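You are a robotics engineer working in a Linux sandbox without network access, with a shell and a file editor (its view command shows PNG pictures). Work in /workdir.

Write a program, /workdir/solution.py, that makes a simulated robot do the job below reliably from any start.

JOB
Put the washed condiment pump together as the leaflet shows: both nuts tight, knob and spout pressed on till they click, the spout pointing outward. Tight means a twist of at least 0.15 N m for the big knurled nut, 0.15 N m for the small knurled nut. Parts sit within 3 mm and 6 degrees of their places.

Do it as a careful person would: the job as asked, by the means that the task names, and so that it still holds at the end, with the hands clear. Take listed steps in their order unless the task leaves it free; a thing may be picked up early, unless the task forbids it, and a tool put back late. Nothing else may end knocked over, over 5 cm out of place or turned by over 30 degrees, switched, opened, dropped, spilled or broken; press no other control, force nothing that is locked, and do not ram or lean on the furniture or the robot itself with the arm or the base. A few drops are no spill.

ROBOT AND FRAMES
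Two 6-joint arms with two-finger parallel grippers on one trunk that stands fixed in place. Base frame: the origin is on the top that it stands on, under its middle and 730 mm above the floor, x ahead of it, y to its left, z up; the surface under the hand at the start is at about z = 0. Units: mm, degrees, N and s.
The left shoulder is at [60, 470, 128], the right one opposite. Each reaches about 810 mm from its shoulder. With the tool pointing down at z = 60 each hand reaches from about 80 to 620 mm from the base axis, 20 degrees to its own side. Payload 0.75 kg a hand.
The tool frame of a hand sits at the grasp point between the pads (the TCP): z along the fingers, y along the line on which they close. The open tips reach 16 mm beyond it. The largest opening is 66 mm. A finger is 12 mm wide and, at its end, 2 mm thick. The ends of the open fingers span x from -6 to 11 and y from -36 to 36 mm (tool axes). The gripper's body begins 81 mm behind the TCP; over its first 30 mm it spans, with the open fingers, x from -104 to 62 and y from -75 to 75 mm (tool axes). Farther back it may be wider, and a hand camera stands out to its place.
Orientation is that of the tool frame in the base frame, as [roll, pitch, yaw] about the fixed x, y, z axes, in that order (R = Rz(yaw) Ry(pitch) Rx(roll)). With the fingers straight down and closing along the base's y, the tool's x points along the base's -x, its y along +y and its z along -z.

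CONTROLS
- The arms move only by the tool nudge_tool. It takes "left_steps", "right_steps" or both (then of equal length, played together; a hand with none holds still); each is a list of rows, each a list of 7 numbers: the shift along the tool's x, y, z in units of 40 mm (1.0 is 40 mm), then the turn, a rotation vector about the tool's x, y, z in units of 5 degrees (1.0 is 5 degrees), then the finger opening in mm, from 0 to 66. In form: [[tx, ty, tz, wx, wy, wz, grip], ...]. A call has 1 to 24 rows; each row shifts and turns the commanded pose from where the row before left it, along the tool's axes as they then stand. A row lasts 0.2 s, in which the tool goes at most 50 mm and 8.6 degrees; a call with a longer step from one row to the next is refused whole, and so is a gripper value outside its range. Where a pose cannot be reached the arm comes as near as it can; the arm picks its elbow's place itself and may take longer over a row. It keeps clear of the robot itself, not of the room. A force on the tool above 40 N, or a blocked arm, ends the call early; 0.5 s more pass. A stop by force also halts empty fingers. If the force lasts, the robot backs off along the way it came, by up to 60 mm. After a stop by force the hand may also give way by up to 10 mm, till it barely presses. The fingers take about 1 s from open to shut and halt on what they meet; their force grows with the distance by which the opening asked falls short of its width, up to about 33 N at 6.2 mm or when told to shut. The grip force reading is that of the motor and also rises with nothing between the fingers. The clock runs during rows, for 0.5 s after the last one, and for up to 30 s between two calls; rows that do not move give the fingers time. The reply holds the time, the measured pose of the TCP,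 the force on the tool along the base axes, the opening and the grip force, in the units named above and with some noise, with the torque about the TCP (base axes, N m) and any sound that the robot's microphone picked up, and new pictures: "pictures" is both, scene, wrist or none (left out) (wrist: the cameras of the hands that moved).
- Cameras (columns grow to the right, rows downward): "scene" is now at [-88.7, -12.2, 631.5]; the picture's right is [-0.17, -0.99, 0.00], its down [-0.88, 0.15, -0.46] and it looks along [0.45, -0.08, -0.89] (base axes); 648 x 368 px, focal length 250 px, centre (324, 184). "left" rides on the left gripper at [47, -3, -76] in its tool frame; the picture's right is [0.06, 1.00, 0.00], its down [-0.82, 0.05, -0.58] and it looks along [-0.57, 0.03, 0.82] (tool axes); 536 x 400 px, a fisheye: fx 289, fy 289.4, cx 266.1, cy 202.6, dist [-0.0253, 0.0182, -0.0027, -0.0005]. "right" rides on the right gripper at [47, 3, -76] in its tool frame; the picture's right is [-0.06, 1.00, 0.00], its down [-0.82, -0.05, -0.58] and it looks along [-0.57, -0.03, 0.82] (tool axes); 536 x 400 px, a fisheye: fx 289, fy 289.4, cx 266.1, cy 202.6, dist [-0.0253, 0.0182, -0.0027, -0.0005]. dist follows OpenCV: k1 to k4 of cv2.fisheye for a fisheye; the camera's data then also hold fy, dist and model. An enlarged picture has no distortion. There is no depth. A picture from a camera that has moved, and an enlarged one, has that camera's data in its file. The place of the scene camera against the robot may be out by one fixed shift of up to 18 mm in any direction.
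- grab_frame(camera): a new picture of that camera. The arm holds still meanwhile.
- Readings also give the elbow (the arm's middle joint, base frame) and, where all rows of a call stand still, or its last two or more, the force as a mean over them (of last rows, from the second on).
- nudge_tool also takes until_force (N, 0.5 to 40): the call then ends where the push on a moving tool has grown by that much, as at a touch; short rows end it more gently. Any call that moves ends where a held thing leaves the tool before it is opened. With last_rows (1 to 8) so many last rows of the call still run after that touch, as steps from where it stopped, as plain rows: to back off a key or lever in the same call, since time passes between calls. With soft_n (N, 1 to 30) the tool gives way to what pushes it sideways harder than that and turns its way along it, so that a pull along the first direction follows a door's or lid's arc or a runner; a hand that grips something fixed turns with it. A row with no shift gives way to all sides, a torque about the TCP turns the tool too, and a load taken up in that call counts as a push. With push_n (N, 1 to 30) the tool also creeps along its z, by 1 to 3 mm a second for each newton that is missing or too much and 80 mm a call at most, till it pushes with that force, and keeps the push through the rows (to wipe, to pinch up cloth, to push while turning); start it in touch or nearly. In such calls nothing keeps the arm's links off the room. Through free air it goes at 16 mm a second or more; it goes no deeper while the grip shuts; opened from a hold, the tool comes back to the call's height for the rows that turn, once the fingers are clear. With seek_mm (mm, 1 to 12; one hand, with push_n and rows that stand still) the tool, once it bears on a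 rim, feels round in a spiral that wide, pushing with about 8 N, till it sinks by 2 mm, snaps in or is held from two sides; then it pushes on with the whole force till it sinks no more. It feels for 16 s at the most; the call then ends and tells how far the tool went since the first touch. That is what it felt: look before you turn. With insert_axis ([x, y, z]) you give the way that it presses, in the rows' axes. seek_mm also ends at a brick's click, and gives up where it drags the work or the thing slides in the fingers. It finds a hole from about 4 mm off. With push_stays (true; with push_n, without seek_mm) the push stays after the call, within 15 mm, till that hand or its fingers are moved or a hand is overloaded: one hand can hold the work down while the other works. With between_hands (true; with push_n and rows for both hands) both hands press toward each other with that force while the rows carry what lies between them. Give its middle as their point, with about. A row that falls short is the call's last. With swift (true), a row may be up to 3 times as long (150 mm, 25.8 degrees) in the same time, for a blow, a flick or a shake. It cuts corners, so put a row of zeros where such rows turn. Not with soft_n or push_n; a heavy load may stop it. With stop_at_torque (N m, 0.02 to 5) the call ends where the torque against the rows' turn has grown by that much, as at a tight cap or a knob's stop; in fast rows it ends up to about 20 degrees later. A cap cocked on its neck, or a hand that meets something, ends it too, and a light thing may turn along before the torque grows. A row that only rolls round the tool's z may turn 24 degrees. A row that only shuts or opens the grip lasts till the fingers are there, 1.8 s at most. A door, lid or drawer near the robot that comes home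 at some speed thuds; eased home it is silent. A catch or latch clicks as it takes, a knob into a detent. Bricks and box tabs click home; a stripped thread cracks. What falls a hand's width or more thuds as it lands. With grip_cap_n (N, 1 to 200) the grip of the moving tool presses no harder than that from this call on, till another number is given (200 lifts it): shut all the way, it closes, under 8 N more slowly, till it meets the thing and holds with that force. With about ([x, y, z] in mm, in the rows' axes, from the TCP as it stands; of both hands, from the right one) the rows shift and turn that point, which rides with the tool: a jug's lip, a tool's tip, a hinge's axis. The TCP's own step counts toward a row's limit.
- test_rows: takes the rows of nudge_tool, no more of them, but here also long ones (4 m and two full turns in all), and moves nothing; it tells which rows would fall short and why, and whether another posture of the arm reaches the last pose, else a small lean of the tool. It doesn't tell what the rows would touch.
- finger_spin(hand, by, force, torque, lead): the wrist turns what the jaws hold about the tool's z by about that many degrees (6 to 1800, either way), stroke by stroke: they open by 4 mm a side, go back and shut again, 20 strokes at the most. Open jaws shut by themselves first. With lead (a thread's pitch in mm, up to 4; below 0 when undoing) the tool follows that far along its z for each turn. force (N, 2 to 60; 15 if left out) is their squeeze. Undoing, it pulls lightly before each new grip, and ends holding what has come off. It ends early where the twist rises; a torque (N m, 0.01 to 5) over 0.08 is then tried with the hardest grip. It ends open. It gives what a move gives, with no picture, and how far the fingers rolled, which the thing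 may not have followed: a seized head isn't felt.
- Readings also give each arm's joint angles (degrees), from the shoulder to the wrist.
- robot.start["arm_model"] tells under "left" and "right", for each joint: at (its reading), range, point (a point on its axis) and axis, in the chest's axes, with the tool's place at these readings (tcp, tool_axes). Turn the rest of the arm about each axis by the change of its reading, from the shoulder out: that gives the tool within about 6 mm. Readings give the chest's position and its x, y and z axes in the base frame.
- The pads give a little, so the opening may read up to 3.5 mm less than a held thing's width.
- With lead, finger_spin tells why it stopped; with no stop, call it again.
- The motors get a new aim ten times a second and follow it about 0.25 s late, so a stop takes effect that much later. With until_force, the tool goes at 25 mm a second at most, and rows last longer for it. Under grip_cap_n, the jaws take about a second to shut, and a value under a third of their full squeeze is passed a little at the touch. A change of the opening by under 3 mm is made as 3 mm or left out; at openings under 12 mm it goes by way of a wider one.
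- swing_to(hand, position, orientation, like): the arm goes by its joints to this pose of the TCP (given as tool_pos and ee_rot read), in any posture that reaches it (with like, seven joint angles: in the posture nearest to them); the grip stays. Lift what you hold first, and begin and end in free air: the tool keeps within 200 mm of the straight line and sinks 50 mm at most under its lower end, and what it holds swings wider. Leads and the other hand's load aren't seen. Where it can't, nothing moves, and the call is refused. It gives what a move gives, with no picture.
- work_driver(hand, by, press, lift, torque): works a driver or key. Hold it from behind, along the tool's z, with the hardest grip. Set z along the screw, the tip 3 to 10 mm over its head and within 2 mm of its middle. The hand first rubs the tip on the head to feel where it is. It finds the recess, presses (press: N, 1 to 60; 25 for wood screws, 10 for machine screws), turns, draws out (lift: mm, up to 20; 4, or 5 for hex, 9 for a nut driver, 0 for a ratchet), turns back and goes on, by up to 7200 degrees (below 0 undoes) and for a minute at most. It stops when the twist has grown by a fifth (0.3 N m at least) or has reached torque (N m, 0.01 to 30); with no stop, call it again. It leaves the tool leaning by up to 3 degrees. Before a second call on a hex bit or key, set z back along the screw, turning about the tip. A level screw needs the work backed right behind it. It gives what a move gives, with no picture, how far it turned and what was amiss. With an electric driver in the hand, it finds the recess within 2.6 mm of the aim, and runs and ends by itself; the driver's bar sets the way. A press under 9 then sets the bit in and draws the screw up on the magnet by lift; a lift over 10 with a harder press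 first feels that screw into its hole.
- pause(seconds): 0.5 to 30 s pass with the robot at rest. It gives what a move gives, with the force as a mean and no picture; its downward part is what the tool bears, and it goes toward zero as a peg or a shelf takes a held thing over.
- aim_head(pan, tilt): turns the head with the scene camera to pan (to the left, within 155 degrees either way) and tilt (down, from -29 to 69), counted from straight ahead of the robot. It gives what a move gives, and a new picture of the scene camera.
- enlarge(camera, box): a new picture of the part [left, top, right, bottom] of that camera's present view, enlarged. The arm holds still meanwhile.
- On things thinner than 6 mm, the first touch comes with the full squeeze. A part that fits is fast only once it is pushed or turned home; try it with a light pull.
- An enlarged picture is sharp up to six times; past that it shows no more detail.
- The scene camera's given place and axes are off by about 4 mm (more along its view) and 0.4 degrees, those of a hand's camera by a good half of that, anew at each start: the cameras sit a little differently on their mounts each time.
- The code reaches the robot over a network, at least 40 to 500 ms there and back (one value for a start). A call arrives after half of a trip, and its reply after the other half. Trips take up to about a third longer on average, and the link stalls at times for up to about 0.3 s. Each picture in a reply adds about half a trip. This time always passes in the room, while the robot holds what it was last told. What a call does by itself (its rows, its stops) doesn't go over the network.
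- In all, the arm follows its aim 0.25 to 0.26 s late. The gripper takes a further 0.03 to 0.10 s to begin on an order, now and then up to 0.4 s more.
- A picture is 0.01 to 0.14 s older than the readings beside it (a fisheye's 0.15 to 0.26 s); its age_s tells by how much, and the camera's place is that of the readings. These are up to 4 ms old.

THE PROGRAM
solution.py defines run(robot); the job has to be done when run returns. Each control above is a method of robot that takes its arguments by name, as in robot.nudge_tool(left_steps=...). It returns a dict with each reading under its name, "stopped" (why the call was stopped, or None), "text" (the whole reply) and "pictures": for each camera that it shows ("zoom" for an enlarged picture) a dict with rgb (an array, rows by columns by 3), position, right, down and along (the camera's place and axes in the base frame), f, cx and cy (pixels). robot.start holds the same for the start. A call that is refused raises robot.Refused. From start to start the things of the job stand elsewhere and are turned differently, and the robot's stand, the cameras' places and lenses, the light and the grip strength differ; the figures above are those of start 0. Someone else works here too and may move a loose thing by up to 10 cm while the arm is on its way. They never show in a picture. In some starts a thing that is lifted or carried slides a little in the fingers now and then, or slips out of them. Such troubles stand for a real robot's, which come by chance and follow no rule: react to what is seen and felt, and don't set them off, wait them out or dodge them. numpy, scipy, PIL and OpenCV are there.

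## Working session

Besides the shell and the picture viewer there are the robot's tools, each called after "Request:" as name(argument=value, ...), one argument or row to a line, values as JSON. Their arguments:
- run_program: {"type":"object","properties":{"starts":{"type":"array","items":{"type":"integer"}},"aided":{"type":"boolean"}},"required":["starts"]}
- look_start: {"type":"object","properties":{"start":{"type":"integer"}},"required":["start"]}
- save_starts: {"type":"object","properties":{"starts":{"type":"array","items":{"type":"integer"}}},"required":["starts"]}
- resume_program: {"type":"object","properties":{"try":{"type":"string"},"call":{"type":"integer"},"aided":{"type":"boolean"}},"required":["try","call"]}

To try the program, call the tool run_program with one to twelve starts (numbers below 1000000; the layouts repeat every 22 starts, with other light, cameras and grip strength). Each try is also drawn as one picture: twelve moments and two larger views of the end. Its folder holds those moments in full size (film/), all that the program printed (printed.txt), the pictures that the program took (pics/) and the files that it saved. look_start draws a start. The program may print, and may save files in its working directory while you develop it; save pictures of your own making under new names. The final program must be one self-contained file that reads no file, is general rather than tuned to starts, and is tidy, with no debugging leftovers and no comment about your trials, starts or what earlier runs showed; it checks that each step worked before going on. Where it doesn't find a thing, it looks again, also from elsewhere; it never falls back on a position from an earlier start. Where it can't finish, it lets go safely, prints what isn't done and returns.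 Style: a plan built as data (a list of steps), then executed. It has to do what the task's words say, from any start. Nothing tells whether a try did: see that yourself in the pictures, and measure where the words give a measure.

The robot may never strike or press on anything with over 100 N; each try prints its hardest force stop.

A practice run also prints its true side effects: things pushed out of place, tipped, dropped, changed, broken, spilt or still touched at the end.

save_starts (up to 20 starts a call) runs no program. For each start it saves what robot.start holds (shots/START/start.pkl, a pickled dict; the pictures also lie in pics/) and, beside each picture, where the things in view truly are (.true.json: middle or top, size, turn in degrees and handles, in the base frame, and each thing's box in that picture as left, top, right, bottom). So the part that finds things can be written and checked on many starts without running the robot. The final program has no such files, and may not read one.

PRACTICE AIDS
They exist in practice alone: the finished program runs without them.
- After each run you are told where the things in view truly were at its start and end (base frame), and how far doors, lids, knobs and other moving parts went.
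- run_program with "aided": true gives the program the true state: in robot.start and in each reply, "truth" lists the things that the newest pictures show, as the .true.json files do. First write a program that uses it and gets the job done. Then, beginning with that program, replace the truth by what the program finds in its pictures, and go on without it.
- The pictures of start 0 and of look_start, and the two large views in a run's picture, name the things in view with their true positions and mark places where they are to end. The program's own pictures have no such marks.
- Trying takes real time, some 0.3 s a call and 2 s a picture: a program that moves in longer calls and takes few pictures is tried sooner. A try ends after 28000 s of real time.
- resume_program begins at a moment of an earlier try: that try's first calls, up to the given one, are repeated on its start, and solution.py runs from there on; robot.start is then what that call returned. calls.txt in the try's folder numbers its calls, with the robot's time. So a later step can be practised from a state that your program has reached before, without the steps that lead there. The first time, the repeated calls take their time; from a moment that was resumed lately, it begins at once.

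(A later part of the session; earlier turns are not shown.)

View /workdir/pics/a.png

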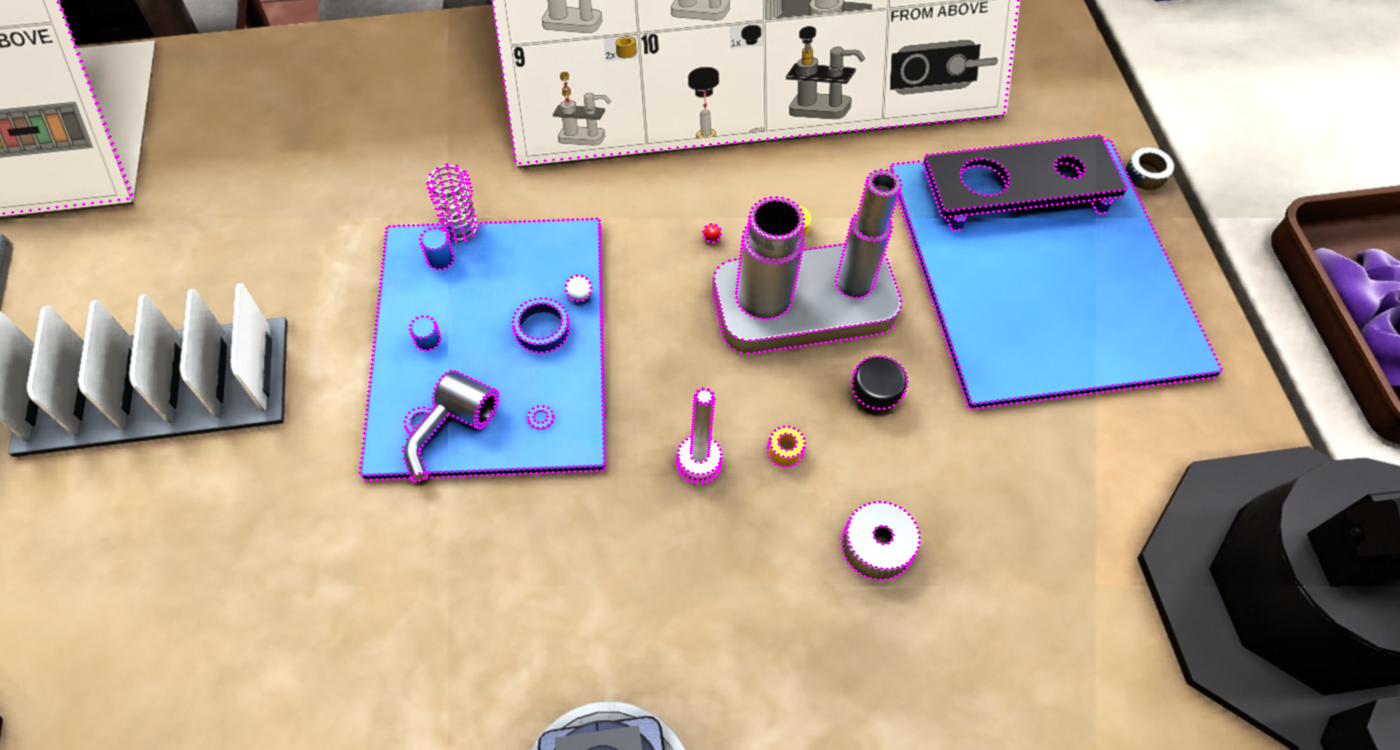

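```bash
cd /workdir; wc -l src/*.py; cat dev/build.py; cat src/90_job.py
```

```text
   107 src/10_geom.py
   296 src/20_shapes.py
   215 src/30_vision.py
    71 src/40_chain.py
    91 src/45_parts.py
   298 src/50_arm.py
   112 src/60_bench.py
   275 src/65_grasps.py
   248 src/70_search.py
   206 src/75_eyes.py
   238 src/80_hands.py
   336 src/90_job.py
  2493 total
import glob,sys
src=''.join(open(f).read() for f in sorted(glob.glob('/workdir/src/[0-9]*.py')))
for f in sys.argv[1:]: src+='\n\n'+open('/workdir/dev/'+f).read()
open('/workdir/solution.py','w').write(src); compile(src,'solution.py','exec'); print(len(src.splitlines()),'lines')


# ---------------------------------------------------------------------------
# The steps of the job.
# ---------------------------------------------------------------------------

Fitting = namedtuple("Fitting", "post release rest home entries yaws", defaults=[(0,)])
Fitting.__doc__ = """How a part goes in: on which post; at what heights of its foot it is let go, comes
to rest, and is home; past which narrow places; and how it may be turned then, the best way first."""
INTO_BARREL = Entry("body", BARREL + 107 * Z, 0 * Z, -1, (0, 0, 5))
OVER_RISER = Entry("body", RISER + 128 * Z, 0 * Z, 1, (8,))
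OVER_ROD = Entry("plunger", 97.5 * Z, 0 * Z, 1, (0, 0, 8))
OVER_BARREL = INTO_BARREL._replace(side=1, tilts=(0, 5))
FITTINGS = {
    "inlet ball": Fitting(BARREL, 106, 18, 18, [INTO_BARREL._replace(tilts=())]),
    "spring": Fitting(BARREL, 68, 18, 18, [INTO_BARREL]),
    "plunger": Fitting(BARREL, 79, 76.2, 76.2, [INTO_BARREL]),
    "cover plate": Fitting(0 * Z, 87, 85, 85, [OVER_ROD._replace(lead=BARREL, tilts=()),
                                               OVER_RISER._replace(lead=RISER, tilts=(0, 0, 4)),
                                               OVER_BARREL._replace(lead=BARREL, tilts=(0, 0, 4))]),
    "small nut": Fitting(RISER, 101, 99, 93, [OVER_RISER]),
    "big nut": Fitting(BARREL, 100, 99, 93, [OVER_ROD._replace(lead=17 * Z), OVER_BARREL]),
    "outlet ball": Fitting(RISER, 128.5, 117, 117, [OVER_RISER._replace(tilts=())]),
    "spout": Fitting(RISER, 118, 116, 114.5, [OVER_RISER], (0, 40, -40, 80, -80, 120, -120)),
    "first collar": Fitting(BARREL, 116, 114, 114, [OVER_ROD]),
    "second collar": Fitting(BARREL, 131, 129, 129, [OVER_ROD]),
    "knob": Fitting(BARREL, 165, 164.5, 163.5, [OVER_ROD]),
}
SUNKEN = ("inlet ball", "spring", "outlet ball")
PITCH = 2.0
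TIGHT = 0.3


def stance(yaw, tilt=0.0, point=0 * Z):
    """The pose of a tool that has a point between its finger tips at the origin."""
    return frame(R=pointing(yaw, tilt)) @ frame(-point - TIP * Z)


def tips_height(name):
    """How high on a nut the finger tips stay when they work it on its post."""
    return GRIPS[name].heights[0] - BITE + 1


class Job:
    def __init__(self, robot):
        self.link, self.bench = Link(robot), Bench()
        self.hands = Hands(self.link, self.bench)
        self.arm, self.eyes, self.planner = self.hands.main, self.hands.eyes, self.hands.planner
        self.snaps_before = 0

    def place(self, name, height, yaw=0.0):
        return self.bench.in_pump(FITTINGS[name].post + height * Z) @ frame(R=turn(Z * yaw))

    def seats(self, name):
        """The poses in which a part may be let go."""
        return [self.place(name, FITTINGS[name].release, yaw) for yaw in FITTINGS[name].yaws]

    def yaw_of(self, name, T):
        """Which of the ways that a part may be turned comes nearest to a pose."""
        yaw = bearing(T[:3, 0]) - bearing(self.bench.things["body"].T[:3, 0])
        return min(FITTINGS[name].yaws, key=lambda allowed: abs(wrap(allowed - yaw)))

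    def assume(self, name, height, yaw=0.0):
        self.bench.put(KINDS[name].thing.at(self.place(name, height, yaw)))

    def misfit(self, name, height):
        """How far a part lies from its place at this height: a shift and a turn, in the body's axes."""
        thing, place = self.bench.things[name], self.place(name, height)
        return difference(inverse(place) @ carried(thing.at(place), thing) @ place, np.eye(4))

    def find(self, _):
        """Finds the pump's parts, and all that stands near them."""
        for arm in self.hands.arms:
            self.hands.wake(arm)
        self.eyes.survey()
        self.hands.hunt(PARTS)

    def fetch(self, name, rise):
        """Gets a part into the main hand, if need be by way of the table or the other hand."""
        hands = self.hands
        for _ in range(8):
            hands.hunt(["body", name])
            choice, direct = self.planner.plan(name, self.seats(name), rise)
            if choice is NO_CHOICE:
                self.planner.lenience = min(self.planner.lenience + 1, 4)
                hands.inspect(name)
                raise Setback(f"there is little room to take hold of the {name}")
            T = hands.approach(choice)
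            if T is not None:
                hands.pick(choice, T)
                if direct:
                    return
                hands.put_down(choice)
        raise Setback(f"the {name} cannot be got hold of")

    def put_in(self, name):
        """Brings a part to its post, lets it go there, and sees that it has come to rest."""
        hands, arm, fitting = self.hands, self.arm, FITTINGS[name]
        if name not in self.bench.fitted:
            self.snaps_before = self.link.snaps
            first = fitting.entries[0]
            rise = hands.mouth(first)[2, 3] + 20 - fitting.release
            if arm.held is None:
                self.fetch(name, rise)
            hands.hunt(["body"])
            choice = self.planner.carry(arm, self.seats(name), 4, rise, SEAT_FEE)
            if choice is NO_CHOICE:
                raise Setback(f"the {name} cannot be put in as it is held")
            T = hands.tool_for(arm, choice.goal, tool=choice.goal @ choice.grasp)
            beyond = -unit(T[:3, 0] * (1, 1, 0)) * (GRIPS[name].width / 2 + 5) * (name != "cover plate")
            hands.go(arm, shifted(T, rise * Z + beyond))
            self.eyes.take_bearings(arm)
            hands.look_in(arm, first, 1.5)
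            if first.lead[2] or not first.tilts:
                arm.glide(hands.over(arm, first, first.lead[2] + 10))
            yaw = self.yaw_of(name, choice.goal)
            for entry in fitting.entries:
                hands.enter(arm, entry._replace(yaw=yaw))
            arm.glide(hands.tool_for(arm, self.place(name, fitting.release, yaw)), 5, learn=0)
            self.bench.fitted.append(name)
            hands.let_go(arm, choice.opening)
        if self.is_in(name, fitting.rest):
            return
        if name == "small nut" and norm(self.misfit(name, fitting.home)[:3]) < 3:
            self.take_off(name)
            raise Setback(f"the {name} has sunk past the thread, so it is upside down")
        self.bench.fitted.remove(name)
        self.bench.doubted.add(name)
        raise Setback(f"the {name} has not come to rest in its place")

    def take_off(self, name):
        """Lifts an upside-down nut off its post and lays it aside."""
        arm = self.arm
        self.come_down(name, tips_height(name), jaw_opening(GRIPS[name].width, 5), [stance(yaw) for yaw in every(30)])
        arm.set_grip(0)
        self.bench.fitted.remove(name)
        arm.held = turned_over(self.bench.things.pop(name)).moved(inverse(arm.tool))
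        arm.glide(shifted(arm.tool, BACK_OFF * Z), 6, learn=0)
        self.eyes.see_load(arm, fresh=True)
        self.hands.set_aside(arm)

    def is_in(self, name, height):
        """Looks, from up to three sides, whether a part stands in the pump at this height."""
        if name in SUNKEN:
            return self.is_down_the_bore(name, height)
        front, yaw = bearing(-self.arm.tool[:3, 0]), self.yaw_of(name, self.bench.things[name].T)
        for side in (0, 120, 240):
            self.assume(name, height, yaw)
            if side:
                self.hands.look_at(self.arm, self.bench.things[name].middle, 165, (35,), front + side + vec(0, -30, 30))
            view = self.eyes.see_pump(self.arm, 1.5)
            shows = self.eyes.see_fitted(self.arm, view, name, spread(0.3, 0.3, 2, 0.7, 0.7, 2 * (name in UNSYMMETRIC) + 0.01))
            misfit = self.misfit(name, height)
            if shows and norm(misfit[:3]) < 3 and norm(misfit[3:5]) < 5:
                self.assume(name, height, misfit[5])
                return True
        return False

    def is_down_the_bore(self, name, height):
        """The same for a part that shows from above alone. The spring is too dark there: it must have
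        sunk out of sight, and the plunger's height then tells that it is underneath."""
        self.assume(name, height)
        if name == "spring":
            view = self.eyes.see_pump(self.arm, 1.5)
            stuck = self.bench.things[name].at(self.place(name, FITTINGS[name].release))
            return self.eyes.shows_in_barrel(view, stuck, 0.7) < PLAIN
        for yaws in (every(30), every(30, 180), range(180, 360, 30)):
            self.hands.look_at(self.arm, self.place(name, 128)[:3, 3], 125, yaws=yaws)
            view, ball = self.eyes.see_pump(self.arm, 1.5), self.bench.things[name]
            if is_red(view, ball) if KINDS[name].tone == "red" else self.eyes.shows_in_barrel(view, ball, 2.5) > SURE:
                return True
        return False

    def on(self, name, height, T):
        """A stance of the tool, taken on a fitted part's axis at a height."""
        return shifted(T, apply(self.bench.things[name].T, height * Z))

    def come_down(self, name, height, opening, stances):
        """Takes the tool down to a fitted part in the easiest of some stances, and returns that."""
        arm, rise = self.arm, KINDS[name].thing.cloud[:, 2].max() + 15 - height
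        arm.grip = opening
        fees = [angle_between(T[:3, 2], -Z) / 4 for T in stances]
        T = stances[self.planner.easiest(arm, [self.on(name, height, T) for T in stances], -6, max(rise, 35), fees)]
        self.hands.go(arm, self.on(name, height + rise, T))
        self.eyes.take_bearings(arm)
        self.eyes.see_pump(arm)
        arm.glide(self.on(name, height + 3, T))
        arm.settle(self.on(name, height, T), inverse(T)[:3, 3], 1.0, tries=3)
        return T

    def screw(self, name):
        """Turns a nut down, stroke by stroke, till it is tight. A push keeps the pump from turning along."""
        arm, fitting, opening = self.arm, FITTINGS[name], jaw_opening(GRIPS[name].width, 5)
        tips = tips_height(name)
        self.come_down(name, tips, opening, [stance(yaw) for yaw in every(30)])
        for _ in range(9):
            arm.roll(-140 - arm.q[5])
            self.eyes.see_pump(arm, 1.5)
            arm.settle(self.on(name, tips, stance(bearing(-arm.tool[:3, 0]))), 0 * Z, 0.8, tries=3)
            arm.set_grip(0)
            if abs(arm.width - GRIPS[name].width) > 4:
                raise Setback(f"the fingers did not close on the {name}")
            left = self.misfit(name, fitting.home)[2]
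            arm.bear_down(arm.q, 8)
            stopped = arm.roll(280, 23 if left > PITCH else 6, stop_at_torque=0.12)
            tight = stopped and self.tighten()
            self.assume(name, fitting.home + max(left - PITCH * (arm.q[5] + 140) / 360, 0))
            arm.rest()
            arm.set_grip(opening)
            if tight:
                arm.glide(shifted(arm.tool, 30 * Z))
                if not self.is_in(name, fitting.home):
                    raise Setback(f"the {name} is stuck above its seat")
                return
        raise Setback(f"the {name} does not get tight")

    def tighten(self):
        """Twists the gripped nut a little further, with a harder push. Tells whether it resists."""
        arm = self.arm
        arm.bear_down(arm.q, 20)
        for _ in range(8):
            arm.roll(2)
            if arm.reading("moment")[2] > TIGHT:
                return True
        return False

    def point_outward(self, name):
        """Turns the spout till it points away from the barrel."""
        arm, rest, opening = self.arm, FITTINGS[name].rest, jaw_opening(GRIPS[name].width, 6)
        for near_enough in (1.5, 1.5, 1.5, 2, 2.5, 3):
            T = self.bench.things[name].T
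            yaws = bearing(T[:3, 0]) + vec(0, 180)
            self.hands.look_at(arm, apply(T, (20, 0, 30)), 150, (10,), np.add.outer(yaws, (0, -20, 20)).ravel())
            if not self.eyes.see_fitted(arm, self.eyes.see_pump(arm), name, spread(0.2, 0.2, 0.5, 0.3, 0.3, 2)):
                raise Setback(f"the {name} does not show")
            astray = self.misfit(name, rest)[5]
            self.assume(name, rest, astray)
            if abs(astray) < near_enough:
                return
            stances = [stance(bearing(self.bench.things[name].T[:3, 0]) + yaw) for yaw in (0, 180)]
            rolls = arm.postures(np.array([self.on(name, 18, T) for T in stances]))[:, 5] + astray
            self.come_down(name, 18, opening, [T for T, roll in zip(stances, rolls) if not abs(roll) > 160])
            arm.set_grip(0)
            arm.roll(astray, max(1.5, abs(astray) / 20))
            arm.set_grip(opening)
            self.assume(name, rest)
            arm.glide(shifted(arm.tool, 35 * Z))
        raise Setback(f"the {name} does not stay pointing outward")

    def press(self, name):
        """Presses on a part with the shut fingers, harder and harder, till it clicks."""
        arm, fitting = self.arm, FITTINGS[name]
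        top = apply(KINDS[name].thing.T, KINDS[name].thing.shapes[0].high * Z)[2]
        if self.link.snaps == self.snaps_before:
            stances = [stance(yaw, tilt, EDGE if tilt else PAD) for yaw in every(30) for tilt in (0, 15, 30)]
            q = arm.postures(self.on(name, top, self.come_down(name, top + 3, 0, stances)))
            for newtons in range(6, 37, 3):
                arm.bear_down(q, newtons)
                if self.link.snaps > self.snaps_before or arm.reading("ft_force")[2] > 33:
                    break
            arm.bear_down(q, 3)
            arm.glide(shifted(arm.tool, 35 * Z), learn=0)
            arm.set_grip(WIDEST)
        if self.link.snaps == self.snaps_before:
            raise Setback(f"the {name} has not clicked")
        if not self.is_in(name, fitting.home) or abs(self.misfit(name, fitting.home)[5]) > 6:
            raise Setback(f"the {name} does not sit as it should")

    def stand_clear(self, _):
        for arm in self.hands.arms:
            self.hands.park(arm)

    def recover(self, keep):
        """Gets the hands clear after a setback. The main hand may keep its load for another try."""
        for arm in self.hands.calibrated:
            self.hands.withdraw(arm)
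            if arm.held is not None and not (keep and arm is self.arm):
                self.hands.hunt(["body"])
                self.hands.set_aside(arm)

    def carry_out(self, step):
        self.planner.start_afresh()
        for attempt in range(TRIES):
            try:
                if attempt:
                    self.recover(keep=attempt % 2)
                return step.action(self, step.part)
            except Setback as setback:
                print(f"{step.words}: {setback}")
        raise Impasse(f"{TRIES} tries have failed")

    def give_up(self):
        """Lets go of everything as safely as can be, and takes the hands away."""
        for ending in (lambda: self.recover(keep=False),) * 2 + (lambda: self.stand_clear(None),):
            with contextlib.suppress(Setback, Impasse):
                ending()


# ---------------------------------------------------------------------------
# The plan, in the leaflet's order.
# ---------------------------------------------------------------------------

TRIES = 10
Step = namedtuple("Step", "words action part")
PLAN = [
    Step("find the parts", Job.find, None),
    Step("put the inlet ball into the barrel", Job.put_in, "inlet ball"),
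    Step("put the spring into the barrel", Job.put_in, "spring"),
    Step("put the plunger into the barrel", Job.put_in, "plunger"),
    Step("lay the cover plate on", Job.put_in, "cover plate"),
    Step("put the small nut on the riser", Job.put_in, "small nut"),
    Step("tighten the small nut", Job.screw, "small nut"),
    Step("put the big nut on the barrel", Job.put_in, "big nut"),
    Step("tighten the big nut", Job.screw, "big nut"),
    Step("put the outlet ball into the riser", Job.put_in, "outlet ball"),
    Step("put the spout on the riser", Job.put_in, "spout"),
    Step("point the spout outward", Job.point_outward, "spout"),
    Step("press the spout on", Job.press, "spout"),
    Step("put the first collar on the rod", Job.put_in, "first collar"),
    Step("put the second collar on the rod", Job.put_in, "second collar"),
    Step("put the knob on the rod", Job.put_in, "knob"),
    Step("press the knob on", Job.press, "knob"),
    Step("take the hands away", Job.stand_clear, None),
]


def run(robot):
    job = Job(robot)
    for number, step in enumerate(PLAN):
        try:
            job.carry_out(step)
        except Impasse as impasse:
            job.give_up()
            print(f"Gave up: {impasse}. Not done:", "; ".join(step.words for step in PLAN[number:]))
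            return
    print("The pump is put together.")
```

```bash
cd /workdir; cat src/10_geom.py src/40_chain.py src/50_arm.py
```

```text
import contextlib
import copy
import functools
import itertools
from collections import namedtuple

import cv2
import numpy as np
from scipy import ndimage
from scipy.linalg import block_diag
from scipy.spatial import ConvexHull, cKDTree
from scipy.spatial.transform import Rotation


class Setback(Exception):
    """A try went wrong; the message says how."""


class Impasse(Exception):
    """The job cannot go on; the message says why."""


# ---------------------------------------------------------------------------
# Geometry. Lengths are in mm, angles in degrees, poses are 4 x 4 matrices.
# ---------------------------------------------------------------------------

X, Y, Z = np.eye(3)
norm, inverse = np.linalg.norm, np.linalg.inv


def vec(*values):
    return np.array(values, float)


def unit(v):
    return v / np.maximum(norm(v, axis=-1, keepdims=True), 1e-12)


def turn(rotvec):
    return Rotation.from_rotvec(np.radians(rotvec)).as_matrix()


def rotvec_of(R):
    return np.degrees(Rotation.from_matrix(R).as_rotvec())


def angle_between(a, b):
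    return np.degrees(np.arctan2(norm(np.cross(a, b)), np.dot(a, b)))


def turn_onto(a, b):
    """The shortest rotation that takes direction a to direction b."""
    return turn(unit(np.cross(a, b)) * angle_between(a, b))


def heading(degrees):
    return vec(np.cos(np.radians(degrees)), np.sin(np.radians(degrees)), 0)


def bearing(v):
    return np.degrees(np.arctan2(v[1], v[0]))


def wrap(degrees):
    return (degrees + 180) % 360 - 180


def frame(p=(0, 0, 0), R=None):
    T = np.eye(4)
    T[:3, 3] = p
    if R is not None:
        T[:3, :3] = R
    return T


def apply(T, points):
    return np.asarray(points, float) @ T[:3, :3].T + T[:3, 3]


def shifted(T, v):
    return frame(T[:3, 3] + v, T[:3, :3])


def about(pivot, R):
    """The motion that turns space by R round a point."""
    return frame(pivot - R @ pivot, R)


def motion(x, pivot):
    """The motion given by a shift x[:3] and a rotation vector x[3:] round a point."""
    return shifted(about(pivot, turn(x[3:])), x[:3])


def difference(A, B):
    """Shift and rotation vector, in base axes, that take pose B to pose A."""
    return np.r_[A[:3, 3] - B[:3, 3], rotvec_of(A[:3, :3] @ B[:3, :3].T)]


def between(A, B, share):
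    d = difference(B, A) * share
    return frame(A[:3, 3] + d[:3], turn(d[3:]) @ A[:3, :3])


def spread(*sigmas):
    return np.diag(np.square(np.array(sigmas, float)))


# ---------------------------------------------------------------------------
# Kinematics of an arm: waist, shoulder, elbow, forearm roll, wrist, wrist roll.
# ---------------------------------------------------------------------------

JOINTS = [0, 1, 3, 4, 5, 6]
JOINT_AXES = np.array([Z, Y, Y, Z, Y, Z])
DOWN = np.diag([-1.0, 1.0, -1.0])


def pointing(yaw, tilt=0.0):
    """The rotation of a tool that points down, tilted by so much toward the heading yaw."""
    return turn(Z * yaw) @ turn(Y * -tilt) @ DOWN


def hinge(axis, degrees):
    c, s = np.cos(np.radians(degrees)), np.sin(np.radians(degrees))
    return np.array([[c, -s, 0], [s, c, 0], [0, 0, 1]] if axis[2] else [[c, 0, s], [0, 1, 0], [-s, 0, c]])


class Chain:
    def __init__(self, model, chest):
        at, axes, points = (np.array(model[key], float)[JOINTS] for key in ("at", "axis", "point"))
        shoulder, elbow, wrist = points[[1, 2, 4]]
        self.signs = np.ones(6)
        R = np.eye(3)
        for j, axis in enumerate(JOINT_AXES):
            self.signs[j] = np.sign(axes[j] @ R @ axis)
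            R = R @ hinge(axis, self.signs[j] * at[j])
            if j == 1:
                upper = R.T @ (elbow - shoulder) * (1, 0, 1)
        self.shoulder = shoulder + chest[2] * Z
        self.links = np.array([0 * Z, upper, 0 * Z, norm(wrist - elbow) * Z, 0 * Z, norm(model["tcp"] - wrist) * Z])
        self.low, self.high = np.sort(np.array(model["range"])[JOINTS] * self.signs[:, None]).T

    def skeleton(self, q):
        """The joints' places and axes, and the tool's pose."""
        p, R, places, axes = self.shoulder, np.eye(3), [], []
        for axis, angle, link in zip(JOINT_AXES, q, self.links):
            R = R @ hinge(axis, angle)
            places.append(p)
            axes.append(R @ axis)
            p = p + R @ link
        return np.array(places), np.array(axes), frame(p, R)

    def pose(self, q):
        return self.skeleton(q)[2]

    def jacobian(self, q):
        places, axes, T = self.skeleton(q)
        return np.vstack([np.radians(np.cross(axes, T[:3, 3] - places)).T, axes.T])

    def postures(self, T):
        """The joint angles that reach poses with the elbow up and the wrist bent down; NaN where none do."""
        R = T[..., :3, :3]
        w = T[..., :3, 3] - R @ self.links[5] - self.shoulder
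        a, b, c = norm(self.links[1]), self.links[3, 2], norm(w, axis=-1)
        c = np.where((c > abs(a - b) + 20) & (c < a + b - 2), c, np.nan)
        waist = np.arctan2(w[..., 1], w[..., 0])
        lean = np.arccos(w[..., 2] / c)
        shoulder = lean - np.arccos((a * a + c * c - b * b) / (2 * a * c)) - np.radians(angle_between(self.links[1], Z))
        fore = lean + np.arccos((b * b + c * c - a * a) / (2 * b * c))
        along = np.stack([np.sin(fore) * np.cos(waist), np.sin(fore) * np.sin(waist), np.cos(fore)], axis=-1)
        side = np.stack([-np.sin(waist), np.cos(waist), 0 * waist], axis=-1)
        R = np.stack([np.cross(side, along), side, along], axis=-2) @ R
        roll, spin = np.arctan2(R[..., 1, 2], R[..., 0, 2]), np.arctan2(R[..., 2, 1], -R[..., 2, 0])
        bend = np.arccos(np.clip(R[..., 2, 2], -1, 1))
        return np.degrees(np.stack([waist, shoulder, fore - shoulder, roll, bend, spin], axis=-1))

    def room(self, q):
        """Degrees left to the nearest joint limit."""
        return np.minimum(q - self.low, self.high - q).min(-1)


# ---------------------------------------------------------------------------
# An arm: where its tool truly is, and how to get it where it should be.
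# ---------------------------------------------------------------------------

FRICTION = vec(0.14, 0.72, 0.45, 0.17, 0.22, 0.1)
JERK = vec(0.6, 0.15, 0.55, 0.2, 0.25, 0.1)
STIFFNESS = vec(4500, 4500, 4500, 2000, 2000, 2000)  # N mm a degree
TIP = 16.5
PAD, EDGE = vec(2, 0, 0), vec(8.5, 0, 0)
WIDEST = 66.0
HAND = [block((-18, 18), (-75, 75), (-100, -76)), block((-110, -60), (-28, 28), (-135, -98)),
        block((38, 62), (-14, 14), (-94, -68)), block((-62, 45), (-22, 22), (-130, -84)),
        block((-35, 35), (-32, 32), (-210, -130))]

KNUCKLES = np.array([(0, 0, 0, 35), (0, 0, -88, 30), (0, 55, -88, 35), (0, -55, -88, 35), (-85, 0, -115, 28),
                     (50, 0, -80, 10), (0, 0, -160, 48)], float)


def finger(side, opening):
    sections = ((TIP, (-4, 8.5), (0, 2.5)), (-35, (-20, 22), (2, 24)), (-52, (-25, 27), (4, 27)),
                (-78, (-20, 20), (7, 27)))
    return Hull([(x, side * (opening / 2 + u), z) for z, xs, us in sections for x in xs for u in us])


@functools.lru_cache(maxsize=None)
def jaws(opening):
    return Thing("fingers", [finger(1, opening), finger(-1, opening)])


def row(step, grip):
    """A row for this step of the tool, rounded as the robot rounds it, and the step that it then is."""
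    shift, twist = np.round(step[:3, 3], 1), np.round(rotvec_of(step[:3, :3]), 2)
    return [*(shift / 40).tolist(), *(twist / 5).tolist(), grip], frame(shift, turn(twist))


class Link:
    """The robot's controls, its latest readings, and how many snaps it has heard."""

    def __init__(self, robot):
        self.robot, self.now, self.snaps = robot, robot.start, 0

    def __call__(self, control, **arguments):
        try:
            reply = getattr(self.robot, control)(**arguments)
        except self.robot.Refused as refusal:
            raise Setback(f"the robot refused a move ({refusal})") from refusal
        self.now = {**self.now, **reply}
        self.snaps += "snap" in reply["text"]
        return reply


class Arm:
    """errors holds the offsets of the joints, of the arm's base and of the camera's mount, as the
    camera has shown them so far. lag is how far the joints' aims lie from where they come to rest.
    adrift: a move was cut short, so that the aim is known only roughly till the next swing."""

    def __init__(self, link, side):
        self.link, self.side = link, side
        start = link.robot.start
        self.chain = Chain(start["arm_model"][side], start["chest position"])
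        self.aim, self.adrift = self.read_pose, True
        self.lag = vec(0, -0.5, -0.5, 0, 0.1, 0)
        self.grip = min(WIDEST, self.width)
        self.lens = View(start["pictures"][side])
        self.mount = inverse(self.read_pose) @ self.lens.told
        self.errors = np.zeros(18)
        self.doubt = spread(1.5, 1.5, 1.5, 3, 3, 3, 5, 5, 5, 0.3, 0.3, 0.3, 2.5, 2.5, 2.5, 0.3, 0.3, 0.3)
        self.held = None

    def reading(self, name):
        return np.array(self.link.now[f"{self.side}_{name}"], float)

    @property
    def width(self):
        return float(self.reading("width"))

    @property
    def read_pose(self):
        return frame(self.reading("tool_pos"), Rotation.from_euler("xyz", self.reading("ee_rot"), True).as_matrix())

    @property
    def q(self):
        """The joint angles, made finer by the tool's reading."""
        q = self.reading("joint angles")[JOINTS] * self.chain.signs
        weight = vec(1, 1, 1, 1.4, 1.4, 1.4) * 0.7
        J = self.chain.jacobian(q) * weight[:, None]
        return q + np.linalg.solve(J.T @ J + np.eye(6), J.T @ (difference(self.read_pose, self.chain.pose(q)) * weight))

    def pose_at(self, q, errors=None):
        errors = self.errors if errors is None else errors
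        return motion(errors[6:12], self.chain.shoulder) @ self.chain.pose(q + errors[:6])

    def camera_at(self, q, errors=None):
        errors = self.errors if errors is None else errors
        return self.pose_at(q, errors) @ self.mount @ motion(errors[12:], 0 * Z)

    @property
    def tool(self):
        return self.pose_at(self.q)

    @property
    def fingers(self):
        return jaws(round(self.width)).at(self.tool)

    @property
    def load(self):
        """The held thing, in the base frame."""
        return self.held.moved(self.tool)

    def own_room(self, T):
        """About how far the hand is, in these poses, from where the robot holds it off its own body."""
        balls = KNUCKLES[:, :3] @ np.swapaxes(T[..., :3, :3], -1, -2) + T[..., None, :3, 3]
        rooms = []
        for foot, way, radius in ((self.chain.shoulder * (1, 1, 0), 53 * Z, 109), (0 * Z, 44 * Z, 53),
                                  (22 * X, vec(-189, 0, 560), 27)):
            along = np.clip((balls - foot) @ way / (way @ way), 0, 1)
            rooms.append((norm(balls - foot - along[..., None] * way, axis=-1) - KNUCKLES[:, 3] - radius).min(-1))
        return np.min(rooms, axis=0)

    def postures(self, T):
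        """The joint angles that bring the tool to poses; NaN where the arm is not at ease."""
        q = self.chain.postures(inverse(motion(self.errors[6:12], self.chain.shoulder)) @ T) - self.errors[:6]
        q[..., 5] = wrap(q[..., 5])
        easy = (self.chain.room(q) > 3) & (q[..., 2] > 30) & (np.abs(q[..., 3]) < 135) & (q[..., 4] > 12)
        return np.where((easy & (self.own_room(T) > -12))[..., None], q, np.nan)

    def line(self, q, T, mm=10.0):
        """Joint angles along the straight way from posture q to a pose, or None."""
        begin = self.pose_at(q)
        way = difference(T, begin)
        count = int(max(norm(way[:3]) / mm, norm(way[3:]) / 5)) + 1
        path = self.postures(np.array([between(begin, T, (k + 1) / count) for k in range(count)]))
        return list(path) if (np.abs(np.diff([q, *path], axis=0)) < 25).all() else None

    def sweep(self, a, b, mm=30.0):
        """Joint angles along the way from one posture to another."""
        poses = [self.chain.pose(q) for q in np.linspace(a, b, 9)]
        steps = np.array([difference(*pair) for pair in zip(poses, poses[1:])])
        count = int(8 * max(norm(steps[:, :3], axis=1).max() / mm, norm(steps[:, 3:], axis=1).max() / 6)) + 1
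        return list(np.linspace(a, b, count + 1)[1:])

    def send(self, rows, **options):
        """Plays rows. Tells whether they ended at a stop that the options ask for."""
        for first in range(0, len(rows), 24):
            width = self.width
            reply = self.link("nudge_tool", **{f"{self.side}_steps": rows[first:first + 24]}, **options)
            if reply["stopped"]:
                self.aim, self.adrift = self.chain.pose(self.q + self.lag), True
                if not options:
                    raise Setback(f"the {self.side} arm was {reply['stopped']}")
                return True
            if self.held is not None and self.width < width - 5:
                raise Setback(f"the {self.held.name} has slipped")
        return False

    def play(self, aims):
        """Sends the tool's aim through the poses."""
        rows = []
        for aim in aims:
            way = difference(aim, self.aim)
            for left in range(int(max(norm(way[:3]) / 48, norm(way[3:]) / 8.3)) + 1, 0, -1):
                numbers, step = row(inverse(self.aim) @ between(self.aim, aim, 1 / left), self.grip)
                self.aim = self.aim @ step
                rows.append(numbers)
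        self.send(rows)

    def may_follow(self, path):
        """Whether the robot would let the hand go along a path. Near its body, the robot is asked."""
        stages = np.unique(np.linspace(0, len(path) - 1, 24).round().astype(int))
        poses = [self.aim] + [self.chain.pose(path[k] + self.lag) for k in stages]
        if self.own_room(np.array(poses)).min() > 45:
            return True
        rows = [row(inverse(a) @ b, self.grip)[0] for a, b in zip(poses, poses[1:])]
        return "fall short" not in self.link("test_rows", **{f"{self.side}_steps": rows})["text"]

    def follow(self, path, learn=0.4):
        """Drives the joints along a path, each aimed ahead by its friction, then takes the strain off."""
        if not self.may_follow(path):
            raise Setback("the hand would come too near the robot's body")
        begin = self.q
        ahead = FRICTION * np.clip(np.diff([begin, *path], axis=0) / 0.03, -1, 1)
        aims = [begin + ahead[0], *(path + ahead), path[-1] + ahead[-1], path[-1]]
        self.play([self.chain.pose(q + self.lag) for q in aims])
        if norm(difference(self.tool, self.pose_at(path[-1]))[:3]) > 14:
            self.rest()
            raise Setback(f"the {self.side} arm is held up")
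        if not self.adrift:
            moved = np.ptp([begin, *path], axis=0) > 0.02
            self.lag = self.lag + learn * np.where(moved, 1, 0.5) * np.clip(path[-1] - self.q, -1, 1)

    def swing(self, T, **posture):
        angles = Rotation.from_matrix(T[:3, :3]).as_euler("xyz", True)
        self.link("swing_to", hand=self.side, position=T[:3, 3].tolist(), orientation=angles.tolist(), **posture)
        self.aim, self.adrift = T, False

    def anchor(self):
        """Makes the aim known again by a swing on the spot, where the robot allows one."""
        if self.adrift:
            with contextlib.suppress(Setback):
                self.swing(self.chain.pose(self.q + self.lag), like=self.reading("joint angles").tolist())

    def rest(self):
        self.play([self.chain.pose(self.q + self.lag)])

    def bear_down(self, q, newtons):
        """Aims the joints so that, at rest on something in posture q, the hand pushes straight down."""
        torques = -newtons * np.degrees(self.chain.jacobian(q)[2])
        self.play([self.chain.pose(q + self.lag + torques / STIFFNESS)] * 2)

    def glide(self, T, mm=10.0, learn=0.4):
        path = self.line(self.q, T, mm)
        if path is None:
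            raise Setback("the arm does not reach there")
        self.follow(path, learn)

    def back_off(self, mm):
        """Draws the hand back along its fingers, by so much or as far as it easily goes."""
        for share in (1, 0.7, 0.4):
            path = self.line(self.q, self.tool @ frame(-share * mm * Z))
            if path is not None and self.may_follow(path):
                return self.follow(path)
        self.glide(shifted(self.tool, 0.5 * mm * Z))

    def trace(self, poses, rows):
        """Goes through poses that lie close together, in so many rows from each to the next."""
        stages = [self.q, *self.postures(np.array(poses))]
        if np.isnan(stages).any():
            raise Setback("the arm does not reach there")
        path = [q for a, b in zip(stages, stages[1:]) for q in np.linspace(a, b, rows + 1)[1:]]
        self.follow(path, learn=0)

    def inch(self, T, point, swivel):
        """A small move by as few joints as will do, since each sticks and slips. What counts is a
        point in the tool's frame; swivel is the mm that a degree's turn about the vertical is worth."""
        q, tool = self.q, self.tool
        weight = vec(1, 1, 0.6, 0.3, 0.3, swivel)
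        wanted = np.r_[apply(T, point) - apply(tool, point), difference(T, tool)[3:]] * weight
        J = self.chain.jacobian(q + self.errors[:6])
        J[:3] += np.radians(np.cross(J[3:].T, tool[:3, :3] @ point)).T
        J *= weight[:, None]
        options = []
        for used in itertools.product((0, 1), repeat=6):
            step = np.linalg.solve((J * used).T @ (J * used) + 0.005 * np.eye(6), (J * used).T @ wanted)
            options.append((norm(wanted - J @ step) ** 2 + norm(JERK * used) ** 2, step))
        step = min(options, key=lambda option: option[0])[1]
        self.follow(list(np.linspace(q, q + step, int(norm(wanted[:3]) / 1.5) + 2)[1:]))

    def settle(self, T, point=PAD, mm=0.6, swivel=0.1, tries=4):
        for _ in range(tries):
            miss = np.r_[apply(T, point) - apply(self.tool, point), difference(T, self.tool)[5]]
            if norm(miss * (1, 1, 0.3, swivel)) < mm:
                break
            self.inch(T, point, swivel)

        self.grip = float(np.clip(opening, 0, WIDEST))
        self.play([self.aim])

    def roll(self, degrees, step=23.0, **options):
        """Turns the hand about its own axis alone. Tells whether it was stopped."""
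        count = int(abs(degrees) / step) + 1
        twist = round(degrees / count, 2)
        self.aim = self.aim @ frame(R=turn(Z * twist * count))
        return self.send([[0, 0, 0, 0, 0, twist / 5, self.grip]] * count, **options)

    def view(self, around=None):
        """A picture from the hand's camera: whole, or enlarged round some points."""
        camera = self.camera_at(self.q)
        if around is None:
            return View(self.link("grab_frame", camera=self.side)["pictures"][self.side], camera)
        self.lens.T, size = camera, self.lens.size
        pixels = np.clip(self.lens.project(around), 0, size)
        half = np.clip(np.ptp(pixels, axis=0).max() / 2 + 15, 80, 150)
        middle = np.clip((pixels.min(0) + pixels.max(0)) / 2, half, size - half)
        box = [int(edge) for edge in (*(middle - half), *(middle + half))]
        return View(self.link("enlarge", camera=self.side, box=box)["pictures"]["zoom"], camera)

    def calibrate(self, view, things, hiders, rolls=(0,)):
        """Corrects the arm's errors, and the view's pose, by things whose places are known. Tells
        whether they show well enough for that."""
        q = self.q
        camera = self.camera_at(q)
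        H = np.transpose([difference(self.camera_at(q, self.errors + 0.01 * e), camera) * 100 for e in np.eye(18)])
        lever = np.eye(6)
        lever[:3, 3:] = np.radians(np.cross(np.eye(3), view.eye - view.on_level(view.centre, 0)[0])).T
        doubt = H @ self.doubt @ H.T + spread(0.3, 0.3, 0.3, 0.08, 0.08, 0.08) \
            + lever @ spread(0.5, 0.5, 0.4, 0.15, 0.15, 0.2) @ lever.T
        found = sight(things, view, view.eye, doubt, hiders, rolls)
        if found.share < 0.55 or found.count < 60:
            return False
        shown = difference(inverse(found.move) @ camera, camera)
        gain = self.doubt @ H.T
        self.errors = self.errors + gain @ np.linalg.solve(doubt, shown)
        self.doubt = self.doubt - gain @ found.information @ np.linalg.solve(np.eye(6) + doubt @ found.information, gain.T)
        view.T = self.camera_at(q) @ inverse(camera) @ view.T
        return True
```

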